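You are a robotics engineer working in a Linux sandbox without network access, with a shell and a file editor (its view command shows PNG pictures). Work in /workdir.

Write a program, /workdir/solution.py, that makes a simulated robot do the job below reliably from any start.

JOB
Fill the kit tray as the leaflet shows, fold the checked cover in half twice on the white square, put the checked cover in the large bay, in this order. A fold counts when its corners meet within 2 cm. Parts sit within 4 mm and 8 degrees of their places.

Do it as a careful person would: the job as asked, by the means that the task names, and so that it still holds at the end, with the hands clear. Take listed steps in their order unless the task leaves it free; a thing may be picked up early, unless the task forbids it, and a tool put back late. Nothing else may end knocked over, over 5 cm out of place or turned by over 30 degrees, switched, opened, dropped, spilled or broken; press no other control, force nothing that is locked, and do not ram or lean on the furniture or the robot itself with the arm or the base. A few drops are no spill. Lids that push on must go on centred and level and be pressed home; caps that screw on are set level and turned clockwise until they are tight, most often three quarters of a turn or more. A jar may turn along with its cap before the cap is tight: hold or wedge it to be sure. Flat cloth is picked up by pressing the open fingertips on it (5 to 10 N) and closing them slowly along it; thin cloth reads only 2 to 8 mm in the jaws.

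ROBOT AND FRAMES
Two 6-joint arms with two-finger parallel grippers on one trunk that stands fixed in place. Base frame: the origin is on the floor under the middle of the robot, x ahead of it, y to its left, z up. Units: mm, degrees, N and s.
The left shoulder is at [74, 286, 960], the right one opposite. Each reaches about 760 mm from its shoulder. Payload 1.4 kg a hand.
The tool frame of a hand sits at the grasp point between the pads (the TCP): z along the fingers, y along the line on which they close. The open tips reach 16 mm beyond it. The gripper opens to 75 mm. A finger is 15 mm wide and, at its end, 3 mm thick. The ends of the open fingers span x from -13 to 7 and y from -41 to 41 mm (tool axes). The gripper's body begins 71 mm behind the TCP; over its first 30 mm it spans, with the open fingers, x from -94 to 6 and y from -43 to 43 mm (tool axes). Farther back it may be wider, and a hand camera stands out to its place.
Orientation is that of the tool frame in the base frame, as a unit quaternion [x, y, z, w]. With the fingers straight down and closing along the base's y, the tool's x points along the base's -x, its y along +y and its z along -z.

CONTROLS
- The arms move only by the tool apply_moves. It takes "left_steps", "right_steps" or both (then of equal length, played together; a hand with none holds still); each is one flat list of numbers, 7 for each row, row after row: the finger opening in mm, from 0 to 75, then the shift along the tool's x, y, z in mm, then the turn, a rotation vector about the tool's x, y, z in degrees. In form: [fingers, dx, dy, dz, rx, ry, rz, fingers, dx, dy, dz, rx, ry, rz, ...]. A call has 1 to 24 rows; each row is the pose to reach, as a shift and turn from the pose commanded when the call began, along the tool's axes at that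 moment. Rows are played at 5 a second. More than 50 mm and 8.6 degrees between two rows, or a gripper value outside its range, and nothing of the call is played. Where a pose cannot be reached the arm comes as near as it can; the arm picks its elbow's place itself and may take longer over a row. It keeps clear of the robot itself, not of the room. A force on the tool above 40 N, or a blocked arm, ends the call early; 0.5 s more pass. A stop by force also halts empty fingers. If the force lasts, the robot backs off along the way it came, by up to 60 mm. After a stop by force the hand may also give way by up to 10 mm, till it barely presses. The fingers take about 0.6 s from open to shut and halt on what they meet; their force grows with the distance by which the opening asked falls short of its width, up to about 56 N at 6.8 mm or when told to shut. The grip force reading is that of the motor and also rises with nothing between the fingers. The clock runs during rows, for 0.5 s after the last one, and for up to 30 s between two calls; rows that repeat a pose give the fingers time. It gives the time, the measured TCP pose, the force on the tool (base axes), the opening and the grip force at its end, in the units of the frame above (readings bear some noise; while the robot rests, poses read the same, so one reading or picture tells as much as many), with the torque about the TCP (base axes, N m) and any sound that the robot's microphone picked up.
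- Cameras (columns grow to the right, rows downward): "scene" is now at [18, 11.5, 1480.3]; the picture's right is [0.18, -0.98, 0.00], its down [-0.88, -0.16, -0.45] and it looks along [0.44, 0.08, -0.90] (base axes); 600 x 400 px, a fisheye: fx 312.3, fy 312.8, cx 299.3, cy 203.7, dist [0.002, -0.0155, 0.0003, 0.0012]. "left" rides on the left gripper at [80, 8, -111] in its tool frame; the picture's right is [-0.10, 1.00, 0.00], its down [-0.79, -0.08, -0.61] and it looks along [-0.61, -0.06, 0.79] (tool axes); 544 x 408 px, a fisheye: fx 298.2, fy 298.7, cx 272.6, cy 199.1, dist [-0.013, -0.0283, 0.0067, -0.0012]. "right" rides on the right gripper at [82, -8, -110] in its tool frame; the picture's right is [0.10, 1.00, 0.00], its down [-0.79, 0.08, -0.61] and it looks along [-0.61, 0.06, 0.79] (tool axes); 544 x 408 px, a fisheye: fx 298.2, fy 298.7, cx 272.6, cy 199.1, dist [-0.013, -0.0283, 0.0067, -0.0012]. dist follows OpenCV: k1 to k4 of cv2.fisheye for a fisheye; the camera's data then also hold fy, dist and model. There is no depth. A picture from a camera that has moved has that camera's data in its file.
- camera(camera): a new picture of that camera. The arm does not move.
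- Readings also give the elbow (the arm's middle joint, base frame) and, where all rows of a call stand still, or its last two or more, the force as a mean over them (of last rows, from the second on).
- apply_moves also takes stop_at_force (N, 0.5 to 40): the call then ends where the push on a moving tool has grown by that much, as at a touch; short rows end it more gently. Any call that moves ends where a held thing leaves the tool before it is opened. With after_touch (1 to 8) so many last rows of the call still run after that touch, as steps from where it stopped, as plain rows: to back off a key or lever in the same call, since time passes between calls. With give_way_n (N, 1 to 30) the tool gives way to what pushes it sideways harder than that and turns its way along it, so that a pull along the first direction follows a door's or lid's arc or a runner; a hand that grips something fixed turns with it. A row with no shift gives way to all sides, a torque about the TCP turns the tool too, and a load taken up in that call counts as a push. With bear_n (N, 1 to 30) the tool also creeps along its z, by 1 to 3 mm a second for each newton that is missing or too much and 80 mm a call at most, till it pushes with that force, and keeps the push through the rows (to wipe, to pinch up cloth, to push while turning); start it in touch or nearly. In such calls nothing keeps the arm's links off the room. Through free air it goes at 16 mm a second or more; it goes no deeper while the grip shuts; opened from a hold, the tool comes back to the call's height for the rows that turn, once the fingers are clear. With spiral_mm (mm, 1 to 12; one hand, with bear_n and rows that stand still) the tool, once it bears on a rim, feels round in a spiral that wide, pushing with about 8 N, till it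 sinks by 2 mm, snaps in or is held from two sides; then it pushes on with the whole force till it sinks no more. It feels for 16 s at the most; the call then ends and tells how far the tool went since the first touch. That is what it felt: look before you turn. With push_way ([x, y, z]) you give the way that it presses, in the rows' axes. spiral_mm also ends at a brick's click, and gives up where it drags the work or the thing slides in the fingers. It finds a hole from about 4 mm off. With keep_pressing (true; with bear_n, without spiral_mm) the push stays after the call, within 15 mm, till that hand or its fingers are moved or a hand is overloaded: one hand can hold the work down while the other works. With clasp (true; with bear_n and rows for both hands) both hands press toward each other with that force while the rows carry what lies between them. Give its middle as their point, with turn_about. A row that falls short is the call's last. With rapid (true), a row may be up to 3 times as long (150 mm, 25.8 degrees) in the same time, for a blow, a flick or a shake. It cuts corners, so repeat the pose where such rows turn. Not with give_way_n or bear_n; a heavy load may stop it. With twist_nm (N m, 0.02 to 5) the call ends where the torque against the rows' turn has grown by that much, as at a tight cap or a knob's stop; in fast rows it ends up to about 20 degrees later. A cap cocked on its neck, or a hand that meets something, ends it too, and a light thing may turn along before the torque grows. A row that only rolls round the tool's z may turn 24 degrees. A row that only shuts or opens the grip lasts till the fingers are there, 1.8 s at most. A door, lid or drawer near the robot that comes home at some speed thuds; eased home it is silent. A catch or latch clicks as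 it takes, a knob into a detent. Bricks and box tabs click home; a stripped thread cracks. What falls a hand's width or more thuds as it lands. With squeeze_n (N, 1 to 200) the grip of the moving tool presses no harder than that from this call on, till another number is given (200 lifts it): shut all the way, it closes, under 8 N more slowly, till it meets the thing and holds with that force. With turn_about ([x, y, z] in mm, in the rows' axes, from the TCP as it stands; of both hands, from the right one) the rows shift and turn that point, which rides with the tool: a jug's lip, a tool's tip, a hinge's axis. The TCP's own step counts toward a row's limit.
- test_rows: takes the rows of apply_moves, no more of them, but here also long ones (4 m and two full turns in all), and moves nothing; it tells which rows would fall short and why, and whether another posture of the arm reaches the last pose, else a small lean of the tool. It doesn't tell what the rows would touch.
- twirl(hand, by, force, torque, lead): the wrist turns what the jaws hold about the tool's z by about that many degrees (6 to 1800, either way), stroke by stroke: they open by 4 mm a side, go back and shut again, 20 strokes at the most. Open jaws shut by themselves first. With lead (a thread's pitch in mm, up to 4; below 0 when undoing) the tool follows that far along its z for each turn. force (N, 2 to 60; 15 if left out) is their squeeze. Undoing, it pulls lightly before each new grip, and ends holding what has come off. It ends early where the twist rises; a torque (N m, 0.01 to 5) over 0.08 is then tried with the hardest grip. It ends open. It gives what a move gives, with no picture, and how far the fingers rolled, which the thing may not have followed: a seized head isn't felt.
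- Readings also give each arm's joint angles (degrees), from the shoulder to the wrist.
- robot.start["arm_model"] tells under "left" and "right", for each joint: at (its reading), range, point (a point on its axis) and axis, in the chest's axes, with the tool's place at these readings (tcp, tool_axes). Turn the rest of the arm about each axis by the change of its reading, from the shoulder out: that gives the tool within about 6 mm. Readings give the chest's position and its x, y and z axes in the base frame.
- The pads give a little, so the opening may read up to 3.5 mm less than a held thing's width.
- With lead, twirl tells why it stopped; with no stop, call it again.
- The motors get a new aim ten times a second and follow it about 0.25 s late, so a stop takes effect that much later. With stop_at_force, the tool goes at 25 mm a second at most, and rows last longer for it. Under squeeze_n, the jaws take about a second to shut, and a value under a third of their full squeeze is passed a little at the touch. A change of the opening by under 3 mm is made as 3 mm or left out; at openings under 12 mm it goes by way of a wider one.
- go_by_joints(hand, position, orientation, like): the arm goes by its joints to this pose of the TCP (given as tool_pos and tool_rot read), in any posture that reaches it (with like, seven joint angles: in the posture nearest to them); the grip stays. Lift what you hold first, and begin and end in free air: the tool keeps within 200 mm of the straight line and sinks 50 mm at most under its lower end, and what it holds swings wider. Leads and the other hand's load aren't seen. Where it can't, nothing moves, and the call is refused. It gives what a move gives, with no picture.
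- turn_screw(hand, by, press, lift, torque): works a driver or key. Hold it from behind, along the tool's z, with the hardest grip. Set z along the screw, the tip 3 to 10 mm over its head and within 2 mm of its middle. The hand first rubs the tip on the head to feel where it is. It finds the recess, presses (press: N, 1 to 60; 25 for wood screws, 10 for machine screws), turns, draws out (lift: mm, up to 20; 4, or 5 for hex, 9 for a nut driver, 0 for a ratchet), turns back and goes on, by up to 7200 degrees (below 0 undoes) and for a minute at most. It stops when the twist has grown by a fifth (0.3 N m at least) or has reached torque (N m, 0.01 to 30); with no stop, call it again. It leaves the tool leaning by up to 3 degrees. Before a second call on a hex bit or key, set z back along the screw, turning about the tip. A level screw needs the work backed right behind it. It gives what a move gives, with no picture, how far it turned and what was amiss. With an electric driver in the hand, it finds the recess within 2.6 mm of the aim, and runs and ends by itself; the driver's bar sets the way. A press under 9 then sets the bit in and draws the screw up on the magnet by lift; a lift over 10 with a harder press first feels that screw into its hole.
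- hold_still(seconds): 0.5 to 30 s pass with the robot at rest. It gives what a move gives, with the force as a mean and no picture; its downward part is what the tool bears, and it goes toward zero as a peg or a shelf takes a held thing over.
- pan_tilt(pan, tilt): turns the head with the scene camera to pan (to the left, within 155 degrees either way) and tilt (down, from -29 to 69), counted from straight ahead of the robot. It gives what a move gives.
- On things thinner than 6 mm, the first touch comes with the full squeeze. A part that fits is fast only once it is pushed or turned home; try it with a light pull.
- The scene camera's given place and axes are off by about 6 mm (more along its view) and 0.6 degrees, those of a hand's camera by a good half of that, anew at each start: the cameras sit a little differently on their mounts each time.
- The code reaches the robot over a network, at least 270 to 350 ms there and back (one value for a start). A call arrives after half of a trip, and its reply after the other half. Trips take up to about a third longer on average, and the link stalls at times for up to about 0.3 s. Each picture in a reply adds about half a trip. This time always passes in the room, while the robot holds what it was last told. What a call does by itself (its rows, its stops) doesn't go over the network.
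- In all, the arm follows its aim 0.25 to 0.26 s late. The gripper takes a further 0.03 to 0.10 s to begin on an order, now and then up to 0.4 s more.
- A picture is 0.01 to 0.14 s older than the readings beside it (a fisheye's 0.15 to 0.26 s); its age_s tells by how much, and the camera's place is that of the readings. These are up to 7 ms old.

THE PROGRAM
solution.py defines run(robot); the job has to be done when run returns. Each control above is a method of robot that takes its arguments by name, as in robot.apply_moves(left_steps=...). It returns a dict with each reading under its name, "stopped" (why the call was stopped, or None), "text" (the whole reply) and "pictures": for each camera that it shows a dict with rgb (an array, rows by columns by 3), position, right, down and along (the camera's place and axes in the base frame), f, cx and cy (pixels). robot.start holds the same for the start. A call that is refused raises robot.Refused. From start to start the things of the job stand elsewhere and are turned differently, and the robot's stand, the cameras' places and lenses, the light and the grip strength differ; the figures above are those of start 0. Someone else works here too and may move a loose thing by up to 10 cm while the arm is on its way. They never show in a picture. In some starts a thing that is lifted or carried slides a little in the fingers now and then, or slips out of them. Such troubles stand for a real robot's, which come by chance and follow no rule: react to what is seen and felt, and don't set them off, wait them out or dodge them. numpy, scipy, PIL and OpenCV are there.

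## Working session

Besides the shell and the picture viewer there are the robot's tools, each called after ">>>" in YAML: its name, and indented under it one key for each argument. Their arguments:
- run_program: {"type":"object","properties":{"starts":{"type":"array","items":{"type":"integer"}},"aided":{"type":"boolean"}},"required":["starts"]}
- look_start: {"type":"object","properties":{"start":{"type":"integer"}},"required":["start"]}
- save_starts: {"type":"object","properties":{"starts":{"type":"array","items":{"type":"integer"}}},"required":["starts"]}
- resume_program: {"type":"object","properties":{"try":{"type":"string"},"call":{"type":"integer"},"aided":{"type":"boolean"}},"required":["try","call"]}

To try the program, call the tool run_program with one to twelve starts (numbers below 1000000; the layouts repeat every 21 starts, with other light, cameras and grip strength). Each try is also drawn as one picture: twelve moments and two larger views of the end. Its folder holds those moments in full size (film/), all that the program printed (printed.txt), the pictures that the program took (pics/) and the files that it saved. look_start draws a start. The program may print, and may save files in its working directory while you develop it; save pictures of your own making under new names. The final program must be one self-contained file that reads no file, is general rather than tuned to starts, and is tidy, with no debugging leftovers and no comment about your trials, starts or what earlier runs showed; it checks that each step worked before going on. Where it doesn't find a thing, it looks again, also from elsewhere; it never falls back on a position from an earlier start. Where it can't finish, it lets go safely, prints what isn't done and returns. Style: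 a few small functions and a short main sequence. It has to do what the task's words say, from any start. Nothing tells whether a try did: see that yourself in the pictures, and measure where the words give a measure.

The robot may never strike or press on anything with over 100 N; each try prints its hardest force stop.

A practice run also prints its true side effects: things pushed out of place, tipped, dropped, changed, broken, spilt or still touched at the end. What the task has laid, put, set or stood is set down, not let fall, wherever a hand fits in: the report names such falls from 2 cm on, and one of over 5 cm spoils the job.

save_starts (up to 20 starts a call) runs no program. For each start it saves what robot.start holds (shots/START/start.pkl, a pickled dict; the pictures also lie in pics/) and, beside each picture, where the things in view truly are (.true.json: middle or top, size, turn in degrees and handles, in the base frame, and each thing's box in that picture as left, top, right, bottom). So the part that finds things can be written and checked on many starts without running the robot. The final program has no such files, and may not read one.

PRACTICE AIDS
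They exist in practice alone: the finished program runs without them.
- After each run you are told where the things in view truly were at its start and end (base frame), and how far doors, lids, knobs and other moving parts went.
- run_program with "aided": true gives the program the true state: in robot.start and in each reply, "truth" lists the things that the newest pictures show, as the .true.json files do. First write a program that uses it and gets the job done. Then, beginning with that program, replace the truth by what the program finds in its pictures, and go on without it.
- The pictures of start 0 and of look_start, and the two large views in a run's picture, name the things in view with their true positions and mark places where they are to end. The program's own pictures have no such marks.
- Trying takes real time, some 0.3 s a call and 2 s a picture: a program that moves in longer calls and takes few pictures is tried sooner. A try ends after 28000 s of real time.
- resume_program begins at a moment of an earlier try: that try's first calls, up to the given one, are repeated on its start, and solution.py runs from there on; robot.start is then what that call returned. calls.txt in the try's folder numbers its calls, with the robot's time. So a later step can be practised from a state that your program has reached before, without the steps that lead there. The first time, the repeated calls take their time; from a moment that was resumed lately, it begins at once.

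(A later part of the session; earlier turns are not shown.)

```bash
cd /workdir; ls . src dev exp runs; wc -l src/* exp/* dev/*
```

```text
.:
__pycache__
dev
exp
m.png
m2.png
pics
runs
shots
solution.py
src
start0
tools_show.py

dev:
base0.py
build.sh
cam0.py
fing.pkl
fit0.py
fits12.pkl
kin_probe.py
layouts.py
lib.py
mont.py
plot.py
show.py
t1.py
t10.py
t11.py
t12.py
t13.py
t14.py
t15.py
t16.py
t17.py
t2.py
t20.py
t21.py
t22.py
t3.py
t4.py
t5.py
t6.py
t7.py
t8.py
t9.py
trayviews.pkl
trayviews2.pkl

exp:
cloth1.py
cloth2.py
clothlib.py
collect.py
common.py
probe.py

runs:
002_start1
003_start2
004_start1
004_start24
004_start3
004_start47
005_start3
006_start3
006_start45
007_start1
008_start7
008_start9
009_start4
010_start3
011_start11
011_start12
011_start4
011_start5
012_start12
012_start4
012_start5
013_start0
013_start11
013_start2
014_start0
014_start10
014_start11
014_start16
014_start2
014_start5
015_start4
016_start1
016_start10
016_start4
017_start1
017_start6
018_start1
018_start6

src:
a_geometry.py
b_vision.py
d_bench.py
e_arm.py
f_calibrate.py
h_cloth.py
      106 src/a_geometry.py
      300 src/b_vision.py
       45 src/d_bench.py
      208 src/e_arm.py
       63 src/f_calibrate.py
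       50 src/h_cloth.py
       62 exp/cloth1.py
       38 exp/cloth2.py
       43 exp/clothlib.py
       19 exp/collect.py
       33 exp/common.py
       14 exp/probe.py
       71 dev/base0.py
        3 dev/build.sh
       24 dev/cam0.py
   253542 dev/fing.pkl
       64 dev/fit0.py
     2648 dev/fits12.pkl
       16 dev/kin_probe.py
        7 dev/layouts.py
       28 dev/lib.py
       15 dev/mont.py
       22 dev/plot.py
       17 dev/show.py
       18 dev/t1.py
       32 dev/t10.py
       15 dev/t11.py
       46 dev/t12.py
        8 dev/t13.py
       12 dev/t14.py
       17 dev/t15.py
       22 dev/t16.py
       22 dev/t17.py
       14 dev/t2.py
       27 dev/t20.py
       13 dev/t21.py
       13 dev/t22.py
       44 dev/t3.py
       21 dev/t4.py
       17 dev/t5.py
       11 dev/t6.py
       45 dev/t7.py
       13 dev/t8.py
       17 dev/t9.py
    12494 dev/trayviews.pkl
    12549 dev/trayviews2.pkl
   282908 total
```

```bash
cd /workdir; cat src/a_geometry.py src/d_bench.py src/e_arm.py
```

```text
"""Fill the kit tray, fold the checked cover twice and lay it in the large bay."""
from functools import lru_cache
from itertools import product

import cv2
import numpy as np
from scipy import ndimage
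from scipy.optimize import least_squares
from scipy.spatial.distance import cdist
from scipy.spatial.transform import Rotation

TABLE = 740.0
UP = np.array([0.0, 0.0, 1.0])


class Trouble(Exception):
    """A step did not work out."""


# ---------------------------------------------------------------- geometry

def turn(vector):
    return Rotation.from_rotvec(vector, degrees=True).as_matrix()


def turn_of(matrix):
    return Rotation.from_matrix(matrix).as_rotvec(degrees=True)


def about(axis, degrees):
    c, s = np.cos(np.radians(degrees)), np.sin(np.radians(degrees))
    i, j = (axis + 1) % 3, (axis + 2) % 3
    m = np.eye(3)
    m[i, i], m[i, j], m[j, i], m[j, j] = c, -s, s, c
    return m


def norm(v):
    return np.linalg.norm(v, axis=-1)


def unit(v):
    return v / (norm(v)[..., None] + 1e-12)


def heading(v):
    return np.degrees(np.arctan2(v[1], v[0]))


def wrap(degrees):
    return (degrees + 180) % 360 - 180


def at(xy, height=0.0):
    """The point that lies so high over the table at xy."""
    return np.array([xy[0], xy[1], TABLE + height])


DOWN = np.diag([-1.0, 1.0, -1.0])


def facing(yaw, tilt=0.0):
    """Fingers down, jaws level, the hand's camera looking toward yaw and the tips leaning that way by tilt."""
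    return about(2, yaw) @ about(1, -tilt) @ DOWN


# ---------------------------------------------------------------- kinematics

SHOULDER = {'left': np.array([60.0, 300.0, 960.0]), 'right': np.array([60.0, -300.0, 960.0])}
WRIST = np.array([44.0, 0.0, 166.3])
UPPER_ARM, FOREARM = 264.0, np.array([245.0, 0.0, 60.0])
LOWEST = np.array([-115.0, -60.0, 20.0, -85.0, -85.0, -114.0])
HIGHEST = np.array([115.0, 114.0, 165.0, 85.0, 85.0, 114.0])


def links(q):
    """Elbow, wrist and TCP from the shoulder, and the tool's axes, at the joint angles q."""
    r = about(2, q[0])
    p = r @ [20.0, 0, 0]
    r = r @ about(1, q[1])
    elbow = p + r[:, 2] * UPPER_ARM
    r = r @ about(1, q[2] - 90)
    wrist = elbow + r @ FOREARM
    r = r @ about(1, q[3] - 90)
    p = wrist - 74 * r[:, 2]
    r = r @ about(0, q[4]) @ about(2, q[5]) @ DOWN
    return elbow, wrist, p + r @ WRIST, r


def solve(p, r):
    """The joint angles that put the TCP at p from the shoulder; a straight arm where it is too far."""
    w = p - r @ WRIST
    yaw = heading(w)
    m = about(2, -yaw) @ r @ DOWN
    pitch, side, roll = np.degrees([np.arctan2(m[0, 2], m[2, 2]), -np.arcsin(np.clip(m[1, 2], -1, 1)),
                                    np.arctan2(m[1, 0], m[1, 1])])
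    w = about(2, -yaw) @ w - [20, 0, 0] + 74 * about(1, pitch)[:, 2]
    fore = norm(FOREARM)
    bend = np.arccos(np.clip((w @ w - UPPER_ARM ** 2 - fore ** 2) / (2 * UPPER_ARM * fore), -1, 1))
    lift = np.degrees(np.arctan2(w[0], w[2]) - np.arctan2(fore * np.sin(bend), UPPER_ARM + fore * np.cos(bend)))
    elbow = np.degrees(bend + np.arctan2(FOREARM[2], FOREARM[0]))
    return np.array([yaw, lift, elbow, pitch + 180 - lift - elbow, side, roll])


def in_range(q, margin=0.0):
    return bool((q > LOWEST + margin).all() and (q < HIGHEST - margin).all())


# ---------------------------------------------------------------- keeping clear

@lru_cache
def hand_balls(opening):
    """Balls (x, y, z, radius) that cover the fingers, the gripper's body and its camera, in the tool's axes."""
    levels, back, thick = np.array([[-62, -44, -37, -13, 15.5], [-94, -94, -46, -28, -8], [20.3, 20.3, 17, 7.4, 2.8]])
    balls = [(x, side * (opening / 2 + t), z, 0) for z in (15.5, 11, 6, 0, -6, -13, -21, -29, -37, -44, -62)
             for x in np.linspace(np.interp(z, levels, back), 7, 4) for t in (0, np.interp(z, levels, thick))
             for side in (1, -1)]
    balls += [(x, y, z, 10) for x in (-84, -60, -30, -4) for y in (-33, 0, 33) for z in (-68, -95)]
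    return np.array(balls + [(-44, 0, -125, 42), (-44, 0, -166, 40), (45, 0, -130, 14), (92, 0, -123, 21)], float)


class Bench:
    """What stands on the table: places (x, y, yaw) of the fixtures, and the parts by name."""

    def __init__(self):
        self.tray = self.square = self.leaflet = None
        self.parts = {}

    def posts(self, but):
        """Upright obstacles as rows (x, y of one end, x, y of the other, radius, height)."""
        shapes = [(a, b, 2, WALL_TOP) for a, b in WALLS] + [(c, c, radius + 2, CUP_TOP) for c, radius in CUPS]
        shapes += [(c, c, 5, PEG_TOP) for c in PEGS]
        posts = [(*placed(np.array([*a, 0]), self.tray)[:2], *placed(np.array([*b, 0]), self.tray)[:2], *size)
                 for a, b, *size in shapes]
        return np.array(posts + [part.post() for name, part in self.parts.items() if name != but], float)

    def clearance(self, balls, but=None):
        """The least room that the balls leave to the table and all on it but one part."""
        points, radii = balls[:, :3] - TABLE * UP, balls[:, 3]
        room = points[:, 2]
        if self.tray is not None:
            posts = self.posts(but)
            offset, span = points[:, None, :2] - posts[:, :2], posts[:, 2:4] - posts[:, :2]
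            share = np.clip((offset * span).sum(2) / ((span * span).sum(1) + 1e-9), 0, 1)
            beside, above = norm(offset - share[..., None] * span) - posts[:, 4], points[:, 2:] - posts[:, 5]
            gaps = np.where((beside > 0) & (above > 0), np.hypot(beside, above), np.maximum(beside, above))
            own = (balls[:, :3] - at(self.leaflet)) @ about(2, self.leaflet[2])
            front = (own - LEAFLET[0]) @ unit(np.cross(LEAFLET[3] - LEAFLET[0], [0, 1, 0]))
            stand = np.max([front, abs(own[:, 1]) - LEAFLET[1, 1], own[:, 2] - LEAFLET[2, 2]], 0)
            room = np.min([room, gaps.min(1), stand - 8], 0)
        return (room - radii).min()


# ---------------------------------------------------------------- the arms

SLACK = np.array([0.145, 0.055, 0.015, 0.03, 0.06, 0.05])
STIFFNESS = np.array([1.25, 1.25, 1.25, 0.18, 0.18, 0.18])  # N m per degree
# Joint offsets, shoulder shift, shoulder lean, sag and the camera's turn on its mount: as is usual, and how unsure.
USUAL_ERRORS = np.array([0] * 9 + [-0.1, -0.9] + [0.6] * 4 + [0] * 3, float)
ERROR_SPREAD = np.array([1, 1, 1, 3.5, 3.5, 3.5] + [15, 12, 5] + [0.35, 0.5] + [0.2] * 4 + [0.3] * 3)


def sag(q, errors):
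    """How far each link truly stands from its motor's angle."""
    elbow, wrist, p, r = links(q)
    out = unit(wrist * [1, 1, 0])
    hand = p + r @ [-44, 0, -90]
    pitched = about(2, q[0]) @ about(1, q[1] + q[2] + q[3] - 180)
    load = [(0.25 * elbow + 0.4 * wrist + 0.35 * hand) @ out / 400, (0.55 * wrist + 0.45 * hand - elbow) @ out / 300,
            (hand - wrist) @ out / 100, np.cross(UP, hand - wrist + 74 * pitched[:, 2]) @ pitched[:, 0] / 100]
    return errors[:6] + np.array([0, *errors[11:15] * load, 0])


def strain(q, force):
    """How far beyond q the soft joints have to be aimed for the fingertips to push with this force."""
    tips = np.array([p + 15 * r[:, 2] for _, _, p, r in map(links, [q, *(q + np.degrees(0.001) * np.eye(6))])])
    return (tips[1:] - tips[0]) @ force / STIFFNESS


class Arm:
    """One arm. q holds its joint angles as read; poses are true ones, by the calibration in errors and mount."""

    def __init__(self, robot, side, bench):
        self.robot, self.side, self.bench, self.base = robot, side, bench, SHOULDER[side]
        self.load = np.zeros((0, 4))
        self.errors = USUAL_ERRORS.copy()
        self.lag = np.zeros((2, 6))
        self.opening, self.q = 75.0, None
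        self.read(robot.start)
        self.sent = p, r = links(self.q)[2:]
        view = View(robot.start['pictures'][side])
        self.mount = (view.p - self.base - p) @ r, r.T @ view.r

    def read(self, reply):
        self.reply = reply
        motors = solve(np.array(reply[self.side + '_tool_pos']) - self.base,
                       Rotation.from_quat(reply[self.side + '_tool_rot']).as_matrix())
        self.q = motors if self.q is None else np.clip(self.q, motors - SLACK, motors + SLACK)
        self.width = reply[self.side + '_width']
        self.force = np.array(reply[self.side + '_wrist_force'])

    def pose(self, q=None):
        q = self.q if q is None else q
        p, r = links(q + sag(q, self.errors))[2:]
        lean = about(0, self.errors[9]) @ about(1, self.errors[10])
        return lean @ p + self.base + self.errors[6:9], lean @ r

    def angles(self, p, r):
        lean = about(0, self.errors[9]) @ about(1, self.errors[10])
        true = solve((p - self.base - self.errors[6:9]) @ lean, lean.T @ r)
        return true - sag(true - sag(true, self.errors), self.errors)

    def camera_pose(self, q=None):
        p, r = self.pose(q)
        return p + r @ self.mount[0], r @ turn(self.errors[15:]) @ self.mount[1]

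    def look(self):
        view = View(self.robot.camera(camera=self.side)['pictures'][self.side])
        view.p, view.r = self.camera_pose()
        return view

    def line(self, p, r, step=40.0):
        p0, r0 = self.pose()
        spin = turn_of(r0.T @ r)
        n = int(max(1, np.ceil(norm(p - p0) / step), np.ceil(norm(spin) / 6)))
        return [(p0 + (p - p0) * k / n, r0 @ turn(spin * k / n)) for k in range(1, n + 1)]

    def friction(self, q, way):
        """How far ahead of q each joint has to be aimed to move that way."""
        reach = norm(links(q)[2][:2])
        half = np.array([0.4, 0.42 + 0.00225 * reach, 0.87, 0.82, 0.82, 0.79])
        learnt = np.where(way > 0, self.lag[0], np.where(way < 0, self.lag[1], self.lag.mean(0)))
        return way * (half + SLACK) - [0, 0.15, 0.25, 0, 0, 0] + learnt

    def aims(self, path):
        """The joint angles to command so that the joints, which stick, follow the path."""
        held, ways = self.q, []
        for q in path:
            ways.append(np.sign(q - held) * (abs(q - held) > 0.12))
            held = np.where(ways[-1] != 0, q, held)
        for order in (1, -1):
            last = np.zeros(6)
            for way in ways[::order]:
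                last = way[:] = np.where(way != 0, way, last)
        self.way = ways[-1]
        return [q + self.friction(q, way) for q, way in zip(path, ways)]

    def follow(self, path, opening=None, rest=1, learn=True, **options):
        aims = self.aims(path)
        play({self: aims + aims[-1:] * rest}, {self: opening}, **options)
        if learn:
            miss = np.clip(path[-1] - self.q, -0.8, 0.8)
            self.lag[0] += 0.4 * miss * (self.way > 0)
            self.lag[1] += 0.4 * miss * (self.way < 0)

    def move(self, p, r, step=40.0, **options):
        self.follow([self.angles(*pose) for pose in self.line(p, r, step)], **options)

    def balls(self, q, opening=75.0, true=True):
        """Balls that cover hand and forearm: where they truly are, or where the robot's controller takes them to be."""
        elbow, wrist, p, r = links(q)
        p, r = self.pose(q) if true else (p + self.base, r)
        hand = hand_balls(opening)
        forearm = [(*(self.base + wrist + (elbow - wrist) * k), 45) for k in (0, 0.25, 0.5, 0.75)]
        return np.concatenate([np.column_stack([hand[:, :3] @ r.T + p, hand[:, 3]]), forearm])

    def room(self, q, opening=None, but=None):
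        """How far the arm, with its load, stays from the things on the table at the joint angles q."""
        p, r = self.pose(q)
        load = np.column_stack([self.load[:, :3] @ r.T + p, self.load[:, 3]])
        balls = self.balls(q, self.opening if opening is None else opening)
        return self.bench.clearance(np.concatenate([balls, load]), but)

    def reaches(self, q, margin=3.0):
        """Whether the joints can take these angles, clear of the robot's own body."""
        if not in_range(q, margin):
            return False
        x, y, z, radii = self.balls(q, true=False).T
        ledge, shoulder = np.max([x - 172, z - 862, abs(y) - 465], 0), np.hypot(x - 60, abs(y) - 300) - 60
        return bool((np.minimum(ledge, shoulder) > radii).all())

    def raised(self, q):
        """The same hand, higher up and not far out."""
        p, r = self.pose(q)
        out = (p - self.base) * [1, 1, 0]
        p = self.base + unit(out) * np.clip(norm(out), 300, 400) + UP * (max(p[2], TABLE + 190) - self.base[2])
        return np.clip(self.angles(p, r), LOWEST + 5, HIGHEST - 5)

    def travel(self, q, rest=1, **options):
        """Go to the joint angles q by the shortest of some ways that keeps clear of the things on the table."""
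        up, over = self.raised(self.q), self.raised(q)
        wanted = min(30, self.room(self.q) - 2, self.room(q) - 2)
        ways = []
        for stops in ([q], [over, q], [up, q], [up, over, q]):
            path = [self.q]
            for stop in stops:
                path += list(np.linspace(path[-1], stop, int(abs(stop - path[-1]).max() / 4) + 2)[1:])
            ways.append((min(self.room(x) - 20 * (not self.reaches(x, -3)) for x in path[1:]), path[1:]))
            if ways[-1][0] >= wanted:
                break
        self.follow(max(ways, key=lambda way: way[0])[1], rest=rest, **options)

    def park(self):
        side = np.sign(self.base[1])
        self.travel(self.angles(np.array([240, 610 * side, 990]), facing(50 * side, 12)))

    def settle(self, p, r, within=0.8, tries=4, **options):
        """Move to the pose, and again while the joints stick too far from it."""
        for _ in range(tries):
            self.move(p, r, rest=2, **options)
            if norm(self.pose()[0] - p) < within or self.reply['stopped']:
                break

    def reset_aim(self):
        """Command the pose that the arm is in, so that it is known again what the next rows count from."""
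        self.sent = p, r = links(self.q)[2:]
        try:
            self.read(self.robot.go_by_joints(hand=self.side, position=(p + self.base).tolist(),
                                              orientation=Rotation.from_matrix(r).as_quat().tolist(),
                                              like=list(self.reply[self.side + '_joint angles'])))
        except self.robot.Refused:
            pass


def play(aims, openings, **options):
    """Send the arms' aims, of equal count, as rows; steps that are too long for a row are divided."""
    arms = list(aims)
    rows = {arm: [] for arm in arms}
    last = {arm: arm.sent for arm in arms}
    for k in range(len(aims[arms[0]])):
        goal = {arm: links(aims[arm][k])[2:] for arm in arms}
        spin = {arm: turn_of(last[arm][1].T @ goal[arm][1]) for arm in arms}
        n = int(max(max(norm(goal[arm][0] - last[arm][0]) / 49, norm(spin[arm]) / 8.4) for arm in arms)) + 1
        for arm in arms:
            opening = openings.get(arm)
            if opening is not None:
                arm.opening = float(opening[min(k, len(opening) - 1)] if np.ndim(opening) else opening)
            p, r = last[arm]
            rows[arm] += [(p + (goal[arm][0] - p) * i / n, r @ turn(spin[arm] * i / n), arm.opening)
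                          for i in range(1, n + 1)]
        last = goal
    for first in range(0, len(rows[arms[0]]), 24):
        steps = {}
        for arm in arms:
            p0, r0 = arm.sent
            chunk = rows[arm][first:first + 24]
            steps[arm.side + '_steps'] = [float(x) for p, r, opening in chunk
                                          for x in (opening, *(p - p0) @ r0, *turn_of(r0.T @ r))]
            arm.sent = chunk[-1][:2]
        reply = arms[0].robot.apply_moves(**steps, **options)
        for arm in arms:
            arm.read(reply)
            if reply['stopped']:
                arm.sent = links(arm.q)[2:]
            elif arm.side + ' hand out of reach' in reply['text']:
                arm.reset_aim()
        if reply['stopped']:
            break
    return reply
```

```bash
cd /workdir; cat src/b_vision.py
```

```text
# ---------------------------------------------------------------- pictures

class View:
    """A fisheye picture and the pose (p, r) of its camera. red and blue are logs of their ratio to green."""

    def __init__(self, picture):
        self.rgb = np.asarray(picture['rgb'], np.float32)
        self.p = np.array(picture['position'], float)
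        self.r = Rotation.from_matrix(np.array([picture[k] for k in ('right', 'down', 'along')]).T).as_matrix()
        self.focal = np.array([picture['f'], picture['fy']])
        self.centre = np.array([picture['cx'], picture['cy']])
        self.dist = np.array(picture['dist'])
        self.soft = cv2.GaussianBlur(self.rgb, (0, 0), 0.7)
        red, green, blue = np.moveaxis(np.log(self.soft + 6), 2, 0)
        self.red, self.blue, self.light = red - green, blue - green, self.soft.max(2)

    def stretch(self, angle):
        s, k = angle * angle, self.dist
        return 1 + s * (k[0] + s * (k[1] + s * (k[2] + s * k[3])))

    def pixels(self, points):
        """Where points in the camera's own axes show."""
        off = np.hypot(points[..., 0], points[..., 1]) + 1e-9
        angle = np.minimum(np.arctan2(off, points[..., 2]), 1.4)
        return points[..., :2] * (angle * self.stretch(angle) / off)[..., None] * self.focal + self.centre

    def own(self, points):
        return (np.asarray(points, float) - self.p) @ self.r

    def project(self, points):
        return self.pixels(self.own(points))

    def rays(self, pixels):
        m = (np.asarray(pixels, float) - self.centre) / self.focal
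        angle = off = norm(m) + 1e-9
        for _ in range(6):
            angle = off / self.stretch(angle)
        return np.concatenate([m * (np.sin(angle) / off)[..., None], np.cos(angle)[..., None]], -1) @ self.r.T

    def on_level(self, pixels, height):
        rays = self.rays(pixels)
        return self.p + rays * ((TABLE + height - self.p[2]) / rays[..., 2])[..., None]


def sample(image, pixels):
    """The image at the pixels; zero outside it."""
    flat = pixels.astype(np.float32).reshape(-1, pixels.shape[-2], 2)
    return cv2.remap(image, flat, None, cv2.INTER_LINEAR).reshape(pixels.shape[:-1] + image.shape[2:])


def blur(image, sigma):
    return cv2.GaussianBlur(image.astype(np.float32), (0, 0), sigma)


def disc(radius):
    return cv2.getStructuringElement(cv2.MORPH_ELLIPSE, (2 * radius + 1, 2 * radius + 1))


def grow(mask, radius):
    return cv2.dilate(mask.astype(np.uint8), disc(radius)) > 0


def shrink(mask, radius):
    return cv2.erode(mask.astype(np.uint8), disc(radius)) > 0


def dark(view):
    """The robot's own dark grey, and the black corners of the picture."""
    rgb = blur(view.rgb, 1.2)
    top = rgb.max(2)
    return grow(shrink(((top - rgb.min(2) < 0.25 * top) & (top < 135)) | (top < 35), 1), 1)


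def wood(view):
    return (view.red + view.blue < 0.08) & (view.red - view.blue > 0.33) & (view.red > 0) & (view.light > 50)


def table_red(view):
    return (view.red + view.blue > 0.1) & (view.red > 0.22) & (view.blue < 0.05)


def white(view):
    return (view.soft.min(2) > 0.7 * view.light) & (view.light > 115)


def teal(view):
    return (view.red < -0.28) & (abs(view.blue) < 0.3) & (view.light > 40)


# An outline is an array of samples: a point, a point farther along the edge and a point on its darker side.

def straight(a, b, outward, spacing=6.0):
    a, b = np.array(a, float), np.array(b, float)
    n = max(2, int(norm(b - a) / spacing))
    points = a + (b - a) * ((np.arange(n) + 0.5) / n)[:, None]
    return np.stack([points, points + 0.2 * unit(b - a), points + 0.2 * np.array(outward)], 1)


def circle(centre, radius, outward=1, n=36):
    a = np.arange(n) * 2 * np.pi / n
    spokes = np.stack([np.cos(a), np.sin(a), 0 * a], 1)
    points = np.array(centre) + radius * spokes
    return np.stack([points, points + 0.2 * np.cross(UP, spokes), points + 0.2 * outward * spokes], 1)


def edge_points(view, shade, outline, span, usable):
    """For each sample, the sharpest fall of shade within span pixels across it: place, normal, whether found."""
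    seen = view.pixels(outline)
    start, along = seen[:, 0], unit(seen[:, 1] - seen[:, 0])
    across = along[:, ::-1] * [-1, 1]
    across *= np.sign((across * (seen[:, 2] - start)).sum(1))[:, None]
    steps = np.arange(-span - 1, span + 1.01, 0.5)
    spots = start[:, None] + across[:, None] * steps[:, None]
    profile = sum(sample(shade, spots + k * along[:, None]) for k in (-1, 0, 1)) / 3
    fall = profile[:, :-2] - profile[:, 2:]
    best, rows = fall[:, 1:-1].argmax(1) + 1, np.arange(len(fall))
    before, peak, after = fall[rows, best - 1], fall[rows, best], fall[rows, best + 1]
    offset = steps[best + 1] + 0.25 * (before - after) / np.minimum(before - 2 * peak + after, -1e-6)
    visible = sample(usable, start[None])[0] > 0.99
    return start + across * offset[:, None], across, visible & (peak >= np.maximum(before, after)) & (peak > 0.02), visible


def fit_outline(view, shade, model, spread, spans, usable):
    """Fit the numbers of model, zero to within spread, to the edges. Gives them and each sample's fit and sight."""
    x = np.zeros(len(spread))
    usable = usable.astype(np.float32)
    for span in spans:
        targets, across, found, visible = edge_points(view, shade, model(x), span, usable)

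        def misses(y):
            return ((view.pixels(model(y)[:, 0]) - targets) * across).sum(1)
        slopes = np.stack([(misses(x + 0.01 * e) - misses(x)) / 0.01 for e in np.eye(len(x))], 1)
        for _ in range(4):
            miss = misses(x)
            weights = found / (1 + (miss / (0.25 * span)) ** 2) / span ** 2
            prior = 1 / np.array(spread, float) ** 2
            x = x - np.linalg.solve(slopes.T @ (slopes * weights[:, None]) + np.diag(prior),
                                    slopes.T @ (weights * miss) + prior * x)
    return x, found & (abs(misses(x)) < 0.8), visible


def brightness(view):
    light = view.soft[..., 1] ** 1.5
    return light / (1.5 * blur(light, 12) + 10)


# ---------------------------------------------------------------- the tray

TRAY_HALF = np.array([100.0, 163.0])
WALL_TOP, CUP_TOP, PEG_TOP, FLOOR = 26.0, 19.0, 36.0, 5.0
WALLS = [((-98, -161), (-98, 161)), ((98, -161), (98, 161)), ((-98, -161), (98, -161)), ((-98, 161), (98, 161)),
         ((-98, 31), (98, 31))]
CUPS = [((0, 66), 13.8), ((-64, 66), 27.1), ((-64, 128), 24.95)]
PEGS = [(64, 128), (64, 66), (0, 128)]


def tray_outline(half=2.0):
    """Both edges of the light tops of the walls and cups, about the tray's middle on the table."""
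    parts = []
    for a, b in WALLS:
        a, b = np.array([*a, WALL_TOP]), np.array([*b, WALL_TOP])
        along = unit(b - a)
        for side in (np.cross(UP, along), -np.cross(UP, along)):
            parts.append(straight(a + 4 * along + half * side, b - 4 * along + half * side, side))
    for centre, radius in CUPS:
        parts += [circle([*centre, CUP_TOP], radius + s * half, s) for s in (1, -1)]
    return np.concatenate(parts)


TRAY_EDGES, TRAY_RIDGES = tray_outline(), tray_outline(0.0)[::3, 0]


def fit_tray(view, p, r, spans, usable):
    """Refine the tray's pose (p, r) in the camera's axes. Also gives the share and count of the edges that fit."""
    def model(x):
        return TRAY_EDGES @ (r @ turn(x[3:])).T + p + x[:3]
    x, good, visible = fit_outline(view, brightness(view), model, [30] * 3 + [8] * 3, spans, usable)
    return p + x[:3], r @ turn(x[3:]), good.sum() / max(visible.sum(), 1), good.sum()


def ridges(view, width):
    light = np.log(view.soft[..., 1] + 10)
    return np.minimum(cv2.morphologyEx(light, cv2.MORPH_TOPHAT, disc(width)), 0.2) * wood(view)


def search_tray(view, p, r, usable):
    """The tray's pose in a hand camera's axes, where the camera may point some degrees off."""
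    ridge = blur(ridges(view, 5) * usable, 2.5)
    grid = np.arange(-9, 9.1, 0.75)
    guesses = []
    for roll in np.arange(-7.5, 7.6, 1.5):
        spins = turn([(a, b, roll) for a in grid for b in grid])
        scores = sample(ridge, view.pixels((TRAY_RIDGES @ r.T + p) @ spins.transpose(0, 2, 1))).sum(1)
        guesses += [(scores[i], spins[i]) for i in np.argsort(-scores)[:1]]
    guesses.sort(key=lambda guess: -guess[0])
    fits = [fit_tray(view, spin @ p, spin @ r, (6, 5, 4, 3, 2, 2), usable) for _, spin in guesses[:3]]
    return max(fits, key=lambda fit: fit[3])


# ---------------------------------------------------------------- the table as the head sees it

SQUARE_HALF = 180.0
LEAFLET = np.array([[-96.0, -210, 0], [-96, 210, 0], [58, 210, 265], [58, -210, 265]])


def placed(points, place):
    """Points of a thing that stands on the table at place = (x, y, yaw)."""
    return points @ about(2, place[2]).T + at(place)


def rectangle(half_x, half_y, height=0.0):
    return np.array([[-half_x, -half_y, height], [-half_x, half_y, height], [half_x, half_y, height],
                     [half_x, -half_y, height]])


def border(corners, spacing=6.0):
    """The outline of a flat, light polygon."""
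    middle = corners.mean(0)
    return np.concatenate([straight(a, b, unit((a + b) / 2 - middle), spacing)
                           for a, b in zip(corners, np.roll(corners, -1, 0))])


def scan(view, terms, low, high, steps):
    """The place (x, y, yaw) from low to high at which the terms (image, points) add up highest, and that sum."""
    low, high, steps = (np.array(a, float) for a in (low, high, steps))
    for _ in range(2):
        xs, ys, yaws = (np.arange(a, b + 1e-6, step) for a, b, step in zip(low, high, steps))
        spots = np.stack(np.meshgrid(xs, ys, [TABLE], indexing='ij'), -1).reshape(-1, 1, 3)
        scores = np.array([sum(sample(image, view.project(spots + points @ about(2, yaw).T)).mean(1)
                               for image, points in terms) for yaw in yaws])
        i, j = np.unravel_index(scores.argmax(), scores.shape)
        best = np.array([*spots[j, 0, :2], yaws[i]])
        reach = steps * (high > low)
        low, high, steps = best - reach, best + reach, steps / 4
    return best, scores.max()


def scan_shape(view, inside, outside, corners, low, high, steps):
    """Find a polygon that has one thing just inside its border and another just outside."""
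    rim = border(corners, 45)
    out = 70 * (rim[:, 2] - rim[:, 0])
    return scan(view, [(blur(inside, 1.5), rim[:, 0] - out), (blur(outside, 1.5), rim[:, 0] + out)], low, high, steps)


def scan_tray(view):
    return scan_shape(view, wood(view), ~wood(view), rectangle(*TRAY_HALF, 20), (180, -480, -24), (640, 160, 24),
                      (12, 12, 6))


def scan_table(view):
    """The places of the tray, the white square and the leaflet's stand."""
    tray, sure = scan_tray(view)
    square, surer = scan_shape(view, white(view) + 0.6 * grow(teal(view), 2), table_red(view),
                               rectangle(SQUARE_HALF, SQUARE_HALF), (250, -100, -6), (620, 500, 6), (12, 12, 6))
    if min(sure, surer) < 1.2:
        raise Trouble('the tray or the white square is not in sight')
    leaflet, _ = scan_shape(view, white(view), ~white(view), LEAFLET, (square[0] + 200, -250, -6),
                            (square[0] + 500, 500, 6), (12, 12, 6))
    return tray, square, leaflet


def level_head(view, tray, square):
    """Correct the head camera's pose by the tray's and the square's edges. Gives the correction and both places."""
    edges = border(rectangle(SQUARE_HALF, SQUARE_HALF))

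    def model(x):
        points = np.concatenate([placed(TRAY_EDGES[::2], tray + x[6:9]), placed(edges, square + x[9:])])
        return (points - view.p - x[:3]) @ turn(x[3:6]) @ view.r
    usable = ~grow(teal(view), 4) & ~grow(dark(view), 2)
    x, _, _ = fit_outline(view, brightness(view), model, [6, 6, 9, .6, .6, .6] + [10, 10, 2] * 2,
                          (3, 2, 2, 1.5, 1.5), usable)
    return x[:6], tray + x[6:9], square + x[9:]


# ---------------------------------------------------------------- the gripper in its own camera

def finger_outline(width):
    tip, knee, root = np.array([[6.7, 2.8, 14.4], [7.0, 7.4, -12.8], [7.0, 20.3, -44.0]])
    inner, heel, back = np.array([[6.7, 0.0, 14.4], [-7.0, 0.1, 14.7], [-45.0, 0.8, -37.0]])
    edges = [(tip, knee, (0, -1, 0), 2.5), (knee, root, (0, -1, 0), 2.2), (inner, heel, (0, 1, 0), 2.5),
             (heel, back, (0, 1, 0), 3.5), (inner, tip, (-1, 0, -1), 0.7)]
    one = np.concatenate([straight(0.9 * a + 0.1 * b, 0.1 * a + 0.9 * b, side, step) for a, b, side, step in edges])
    one = one + [0, width / 2, 0]
    return np.concatenate([one, one * [1, -1, 1]])


def fit_mount(view, p, r, width):
    """Where the camera, given as (p, r) in the tool's axes, really sits, by the fingers' outline in its picture."""
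    edges = finger_outline(width)
    shade = view.light / 150
    grid = np.arange(-12, 12.1, 1.5)
    shifts = np.stack(np.meshgrid(grid, grid, grid), -1).reshape(-1, 1, 3)
    soft, inward = blur(shade, 1.2), 6 * (edges[:, 2] - edges[:, 0])
    contrast = sum(s * sample(soft, view.pixels((edges[:, 0] - s * inward - p - shifts) @ r)) for s in (1, -1))
    p = p + shifts[np.minimum(contrast, 0.4).mean(1).argmax(), 0]
    x, good, _ = fit_outline(view, shade, lambda x: (edges - p - x[:3]) @ turn(x[3:]) @ r, [3] * 3 + [0.2] * 3,
                             (3, 2, 2, 2), np.ones(shade.shape))
    return p + x[:3], good.mean()
```

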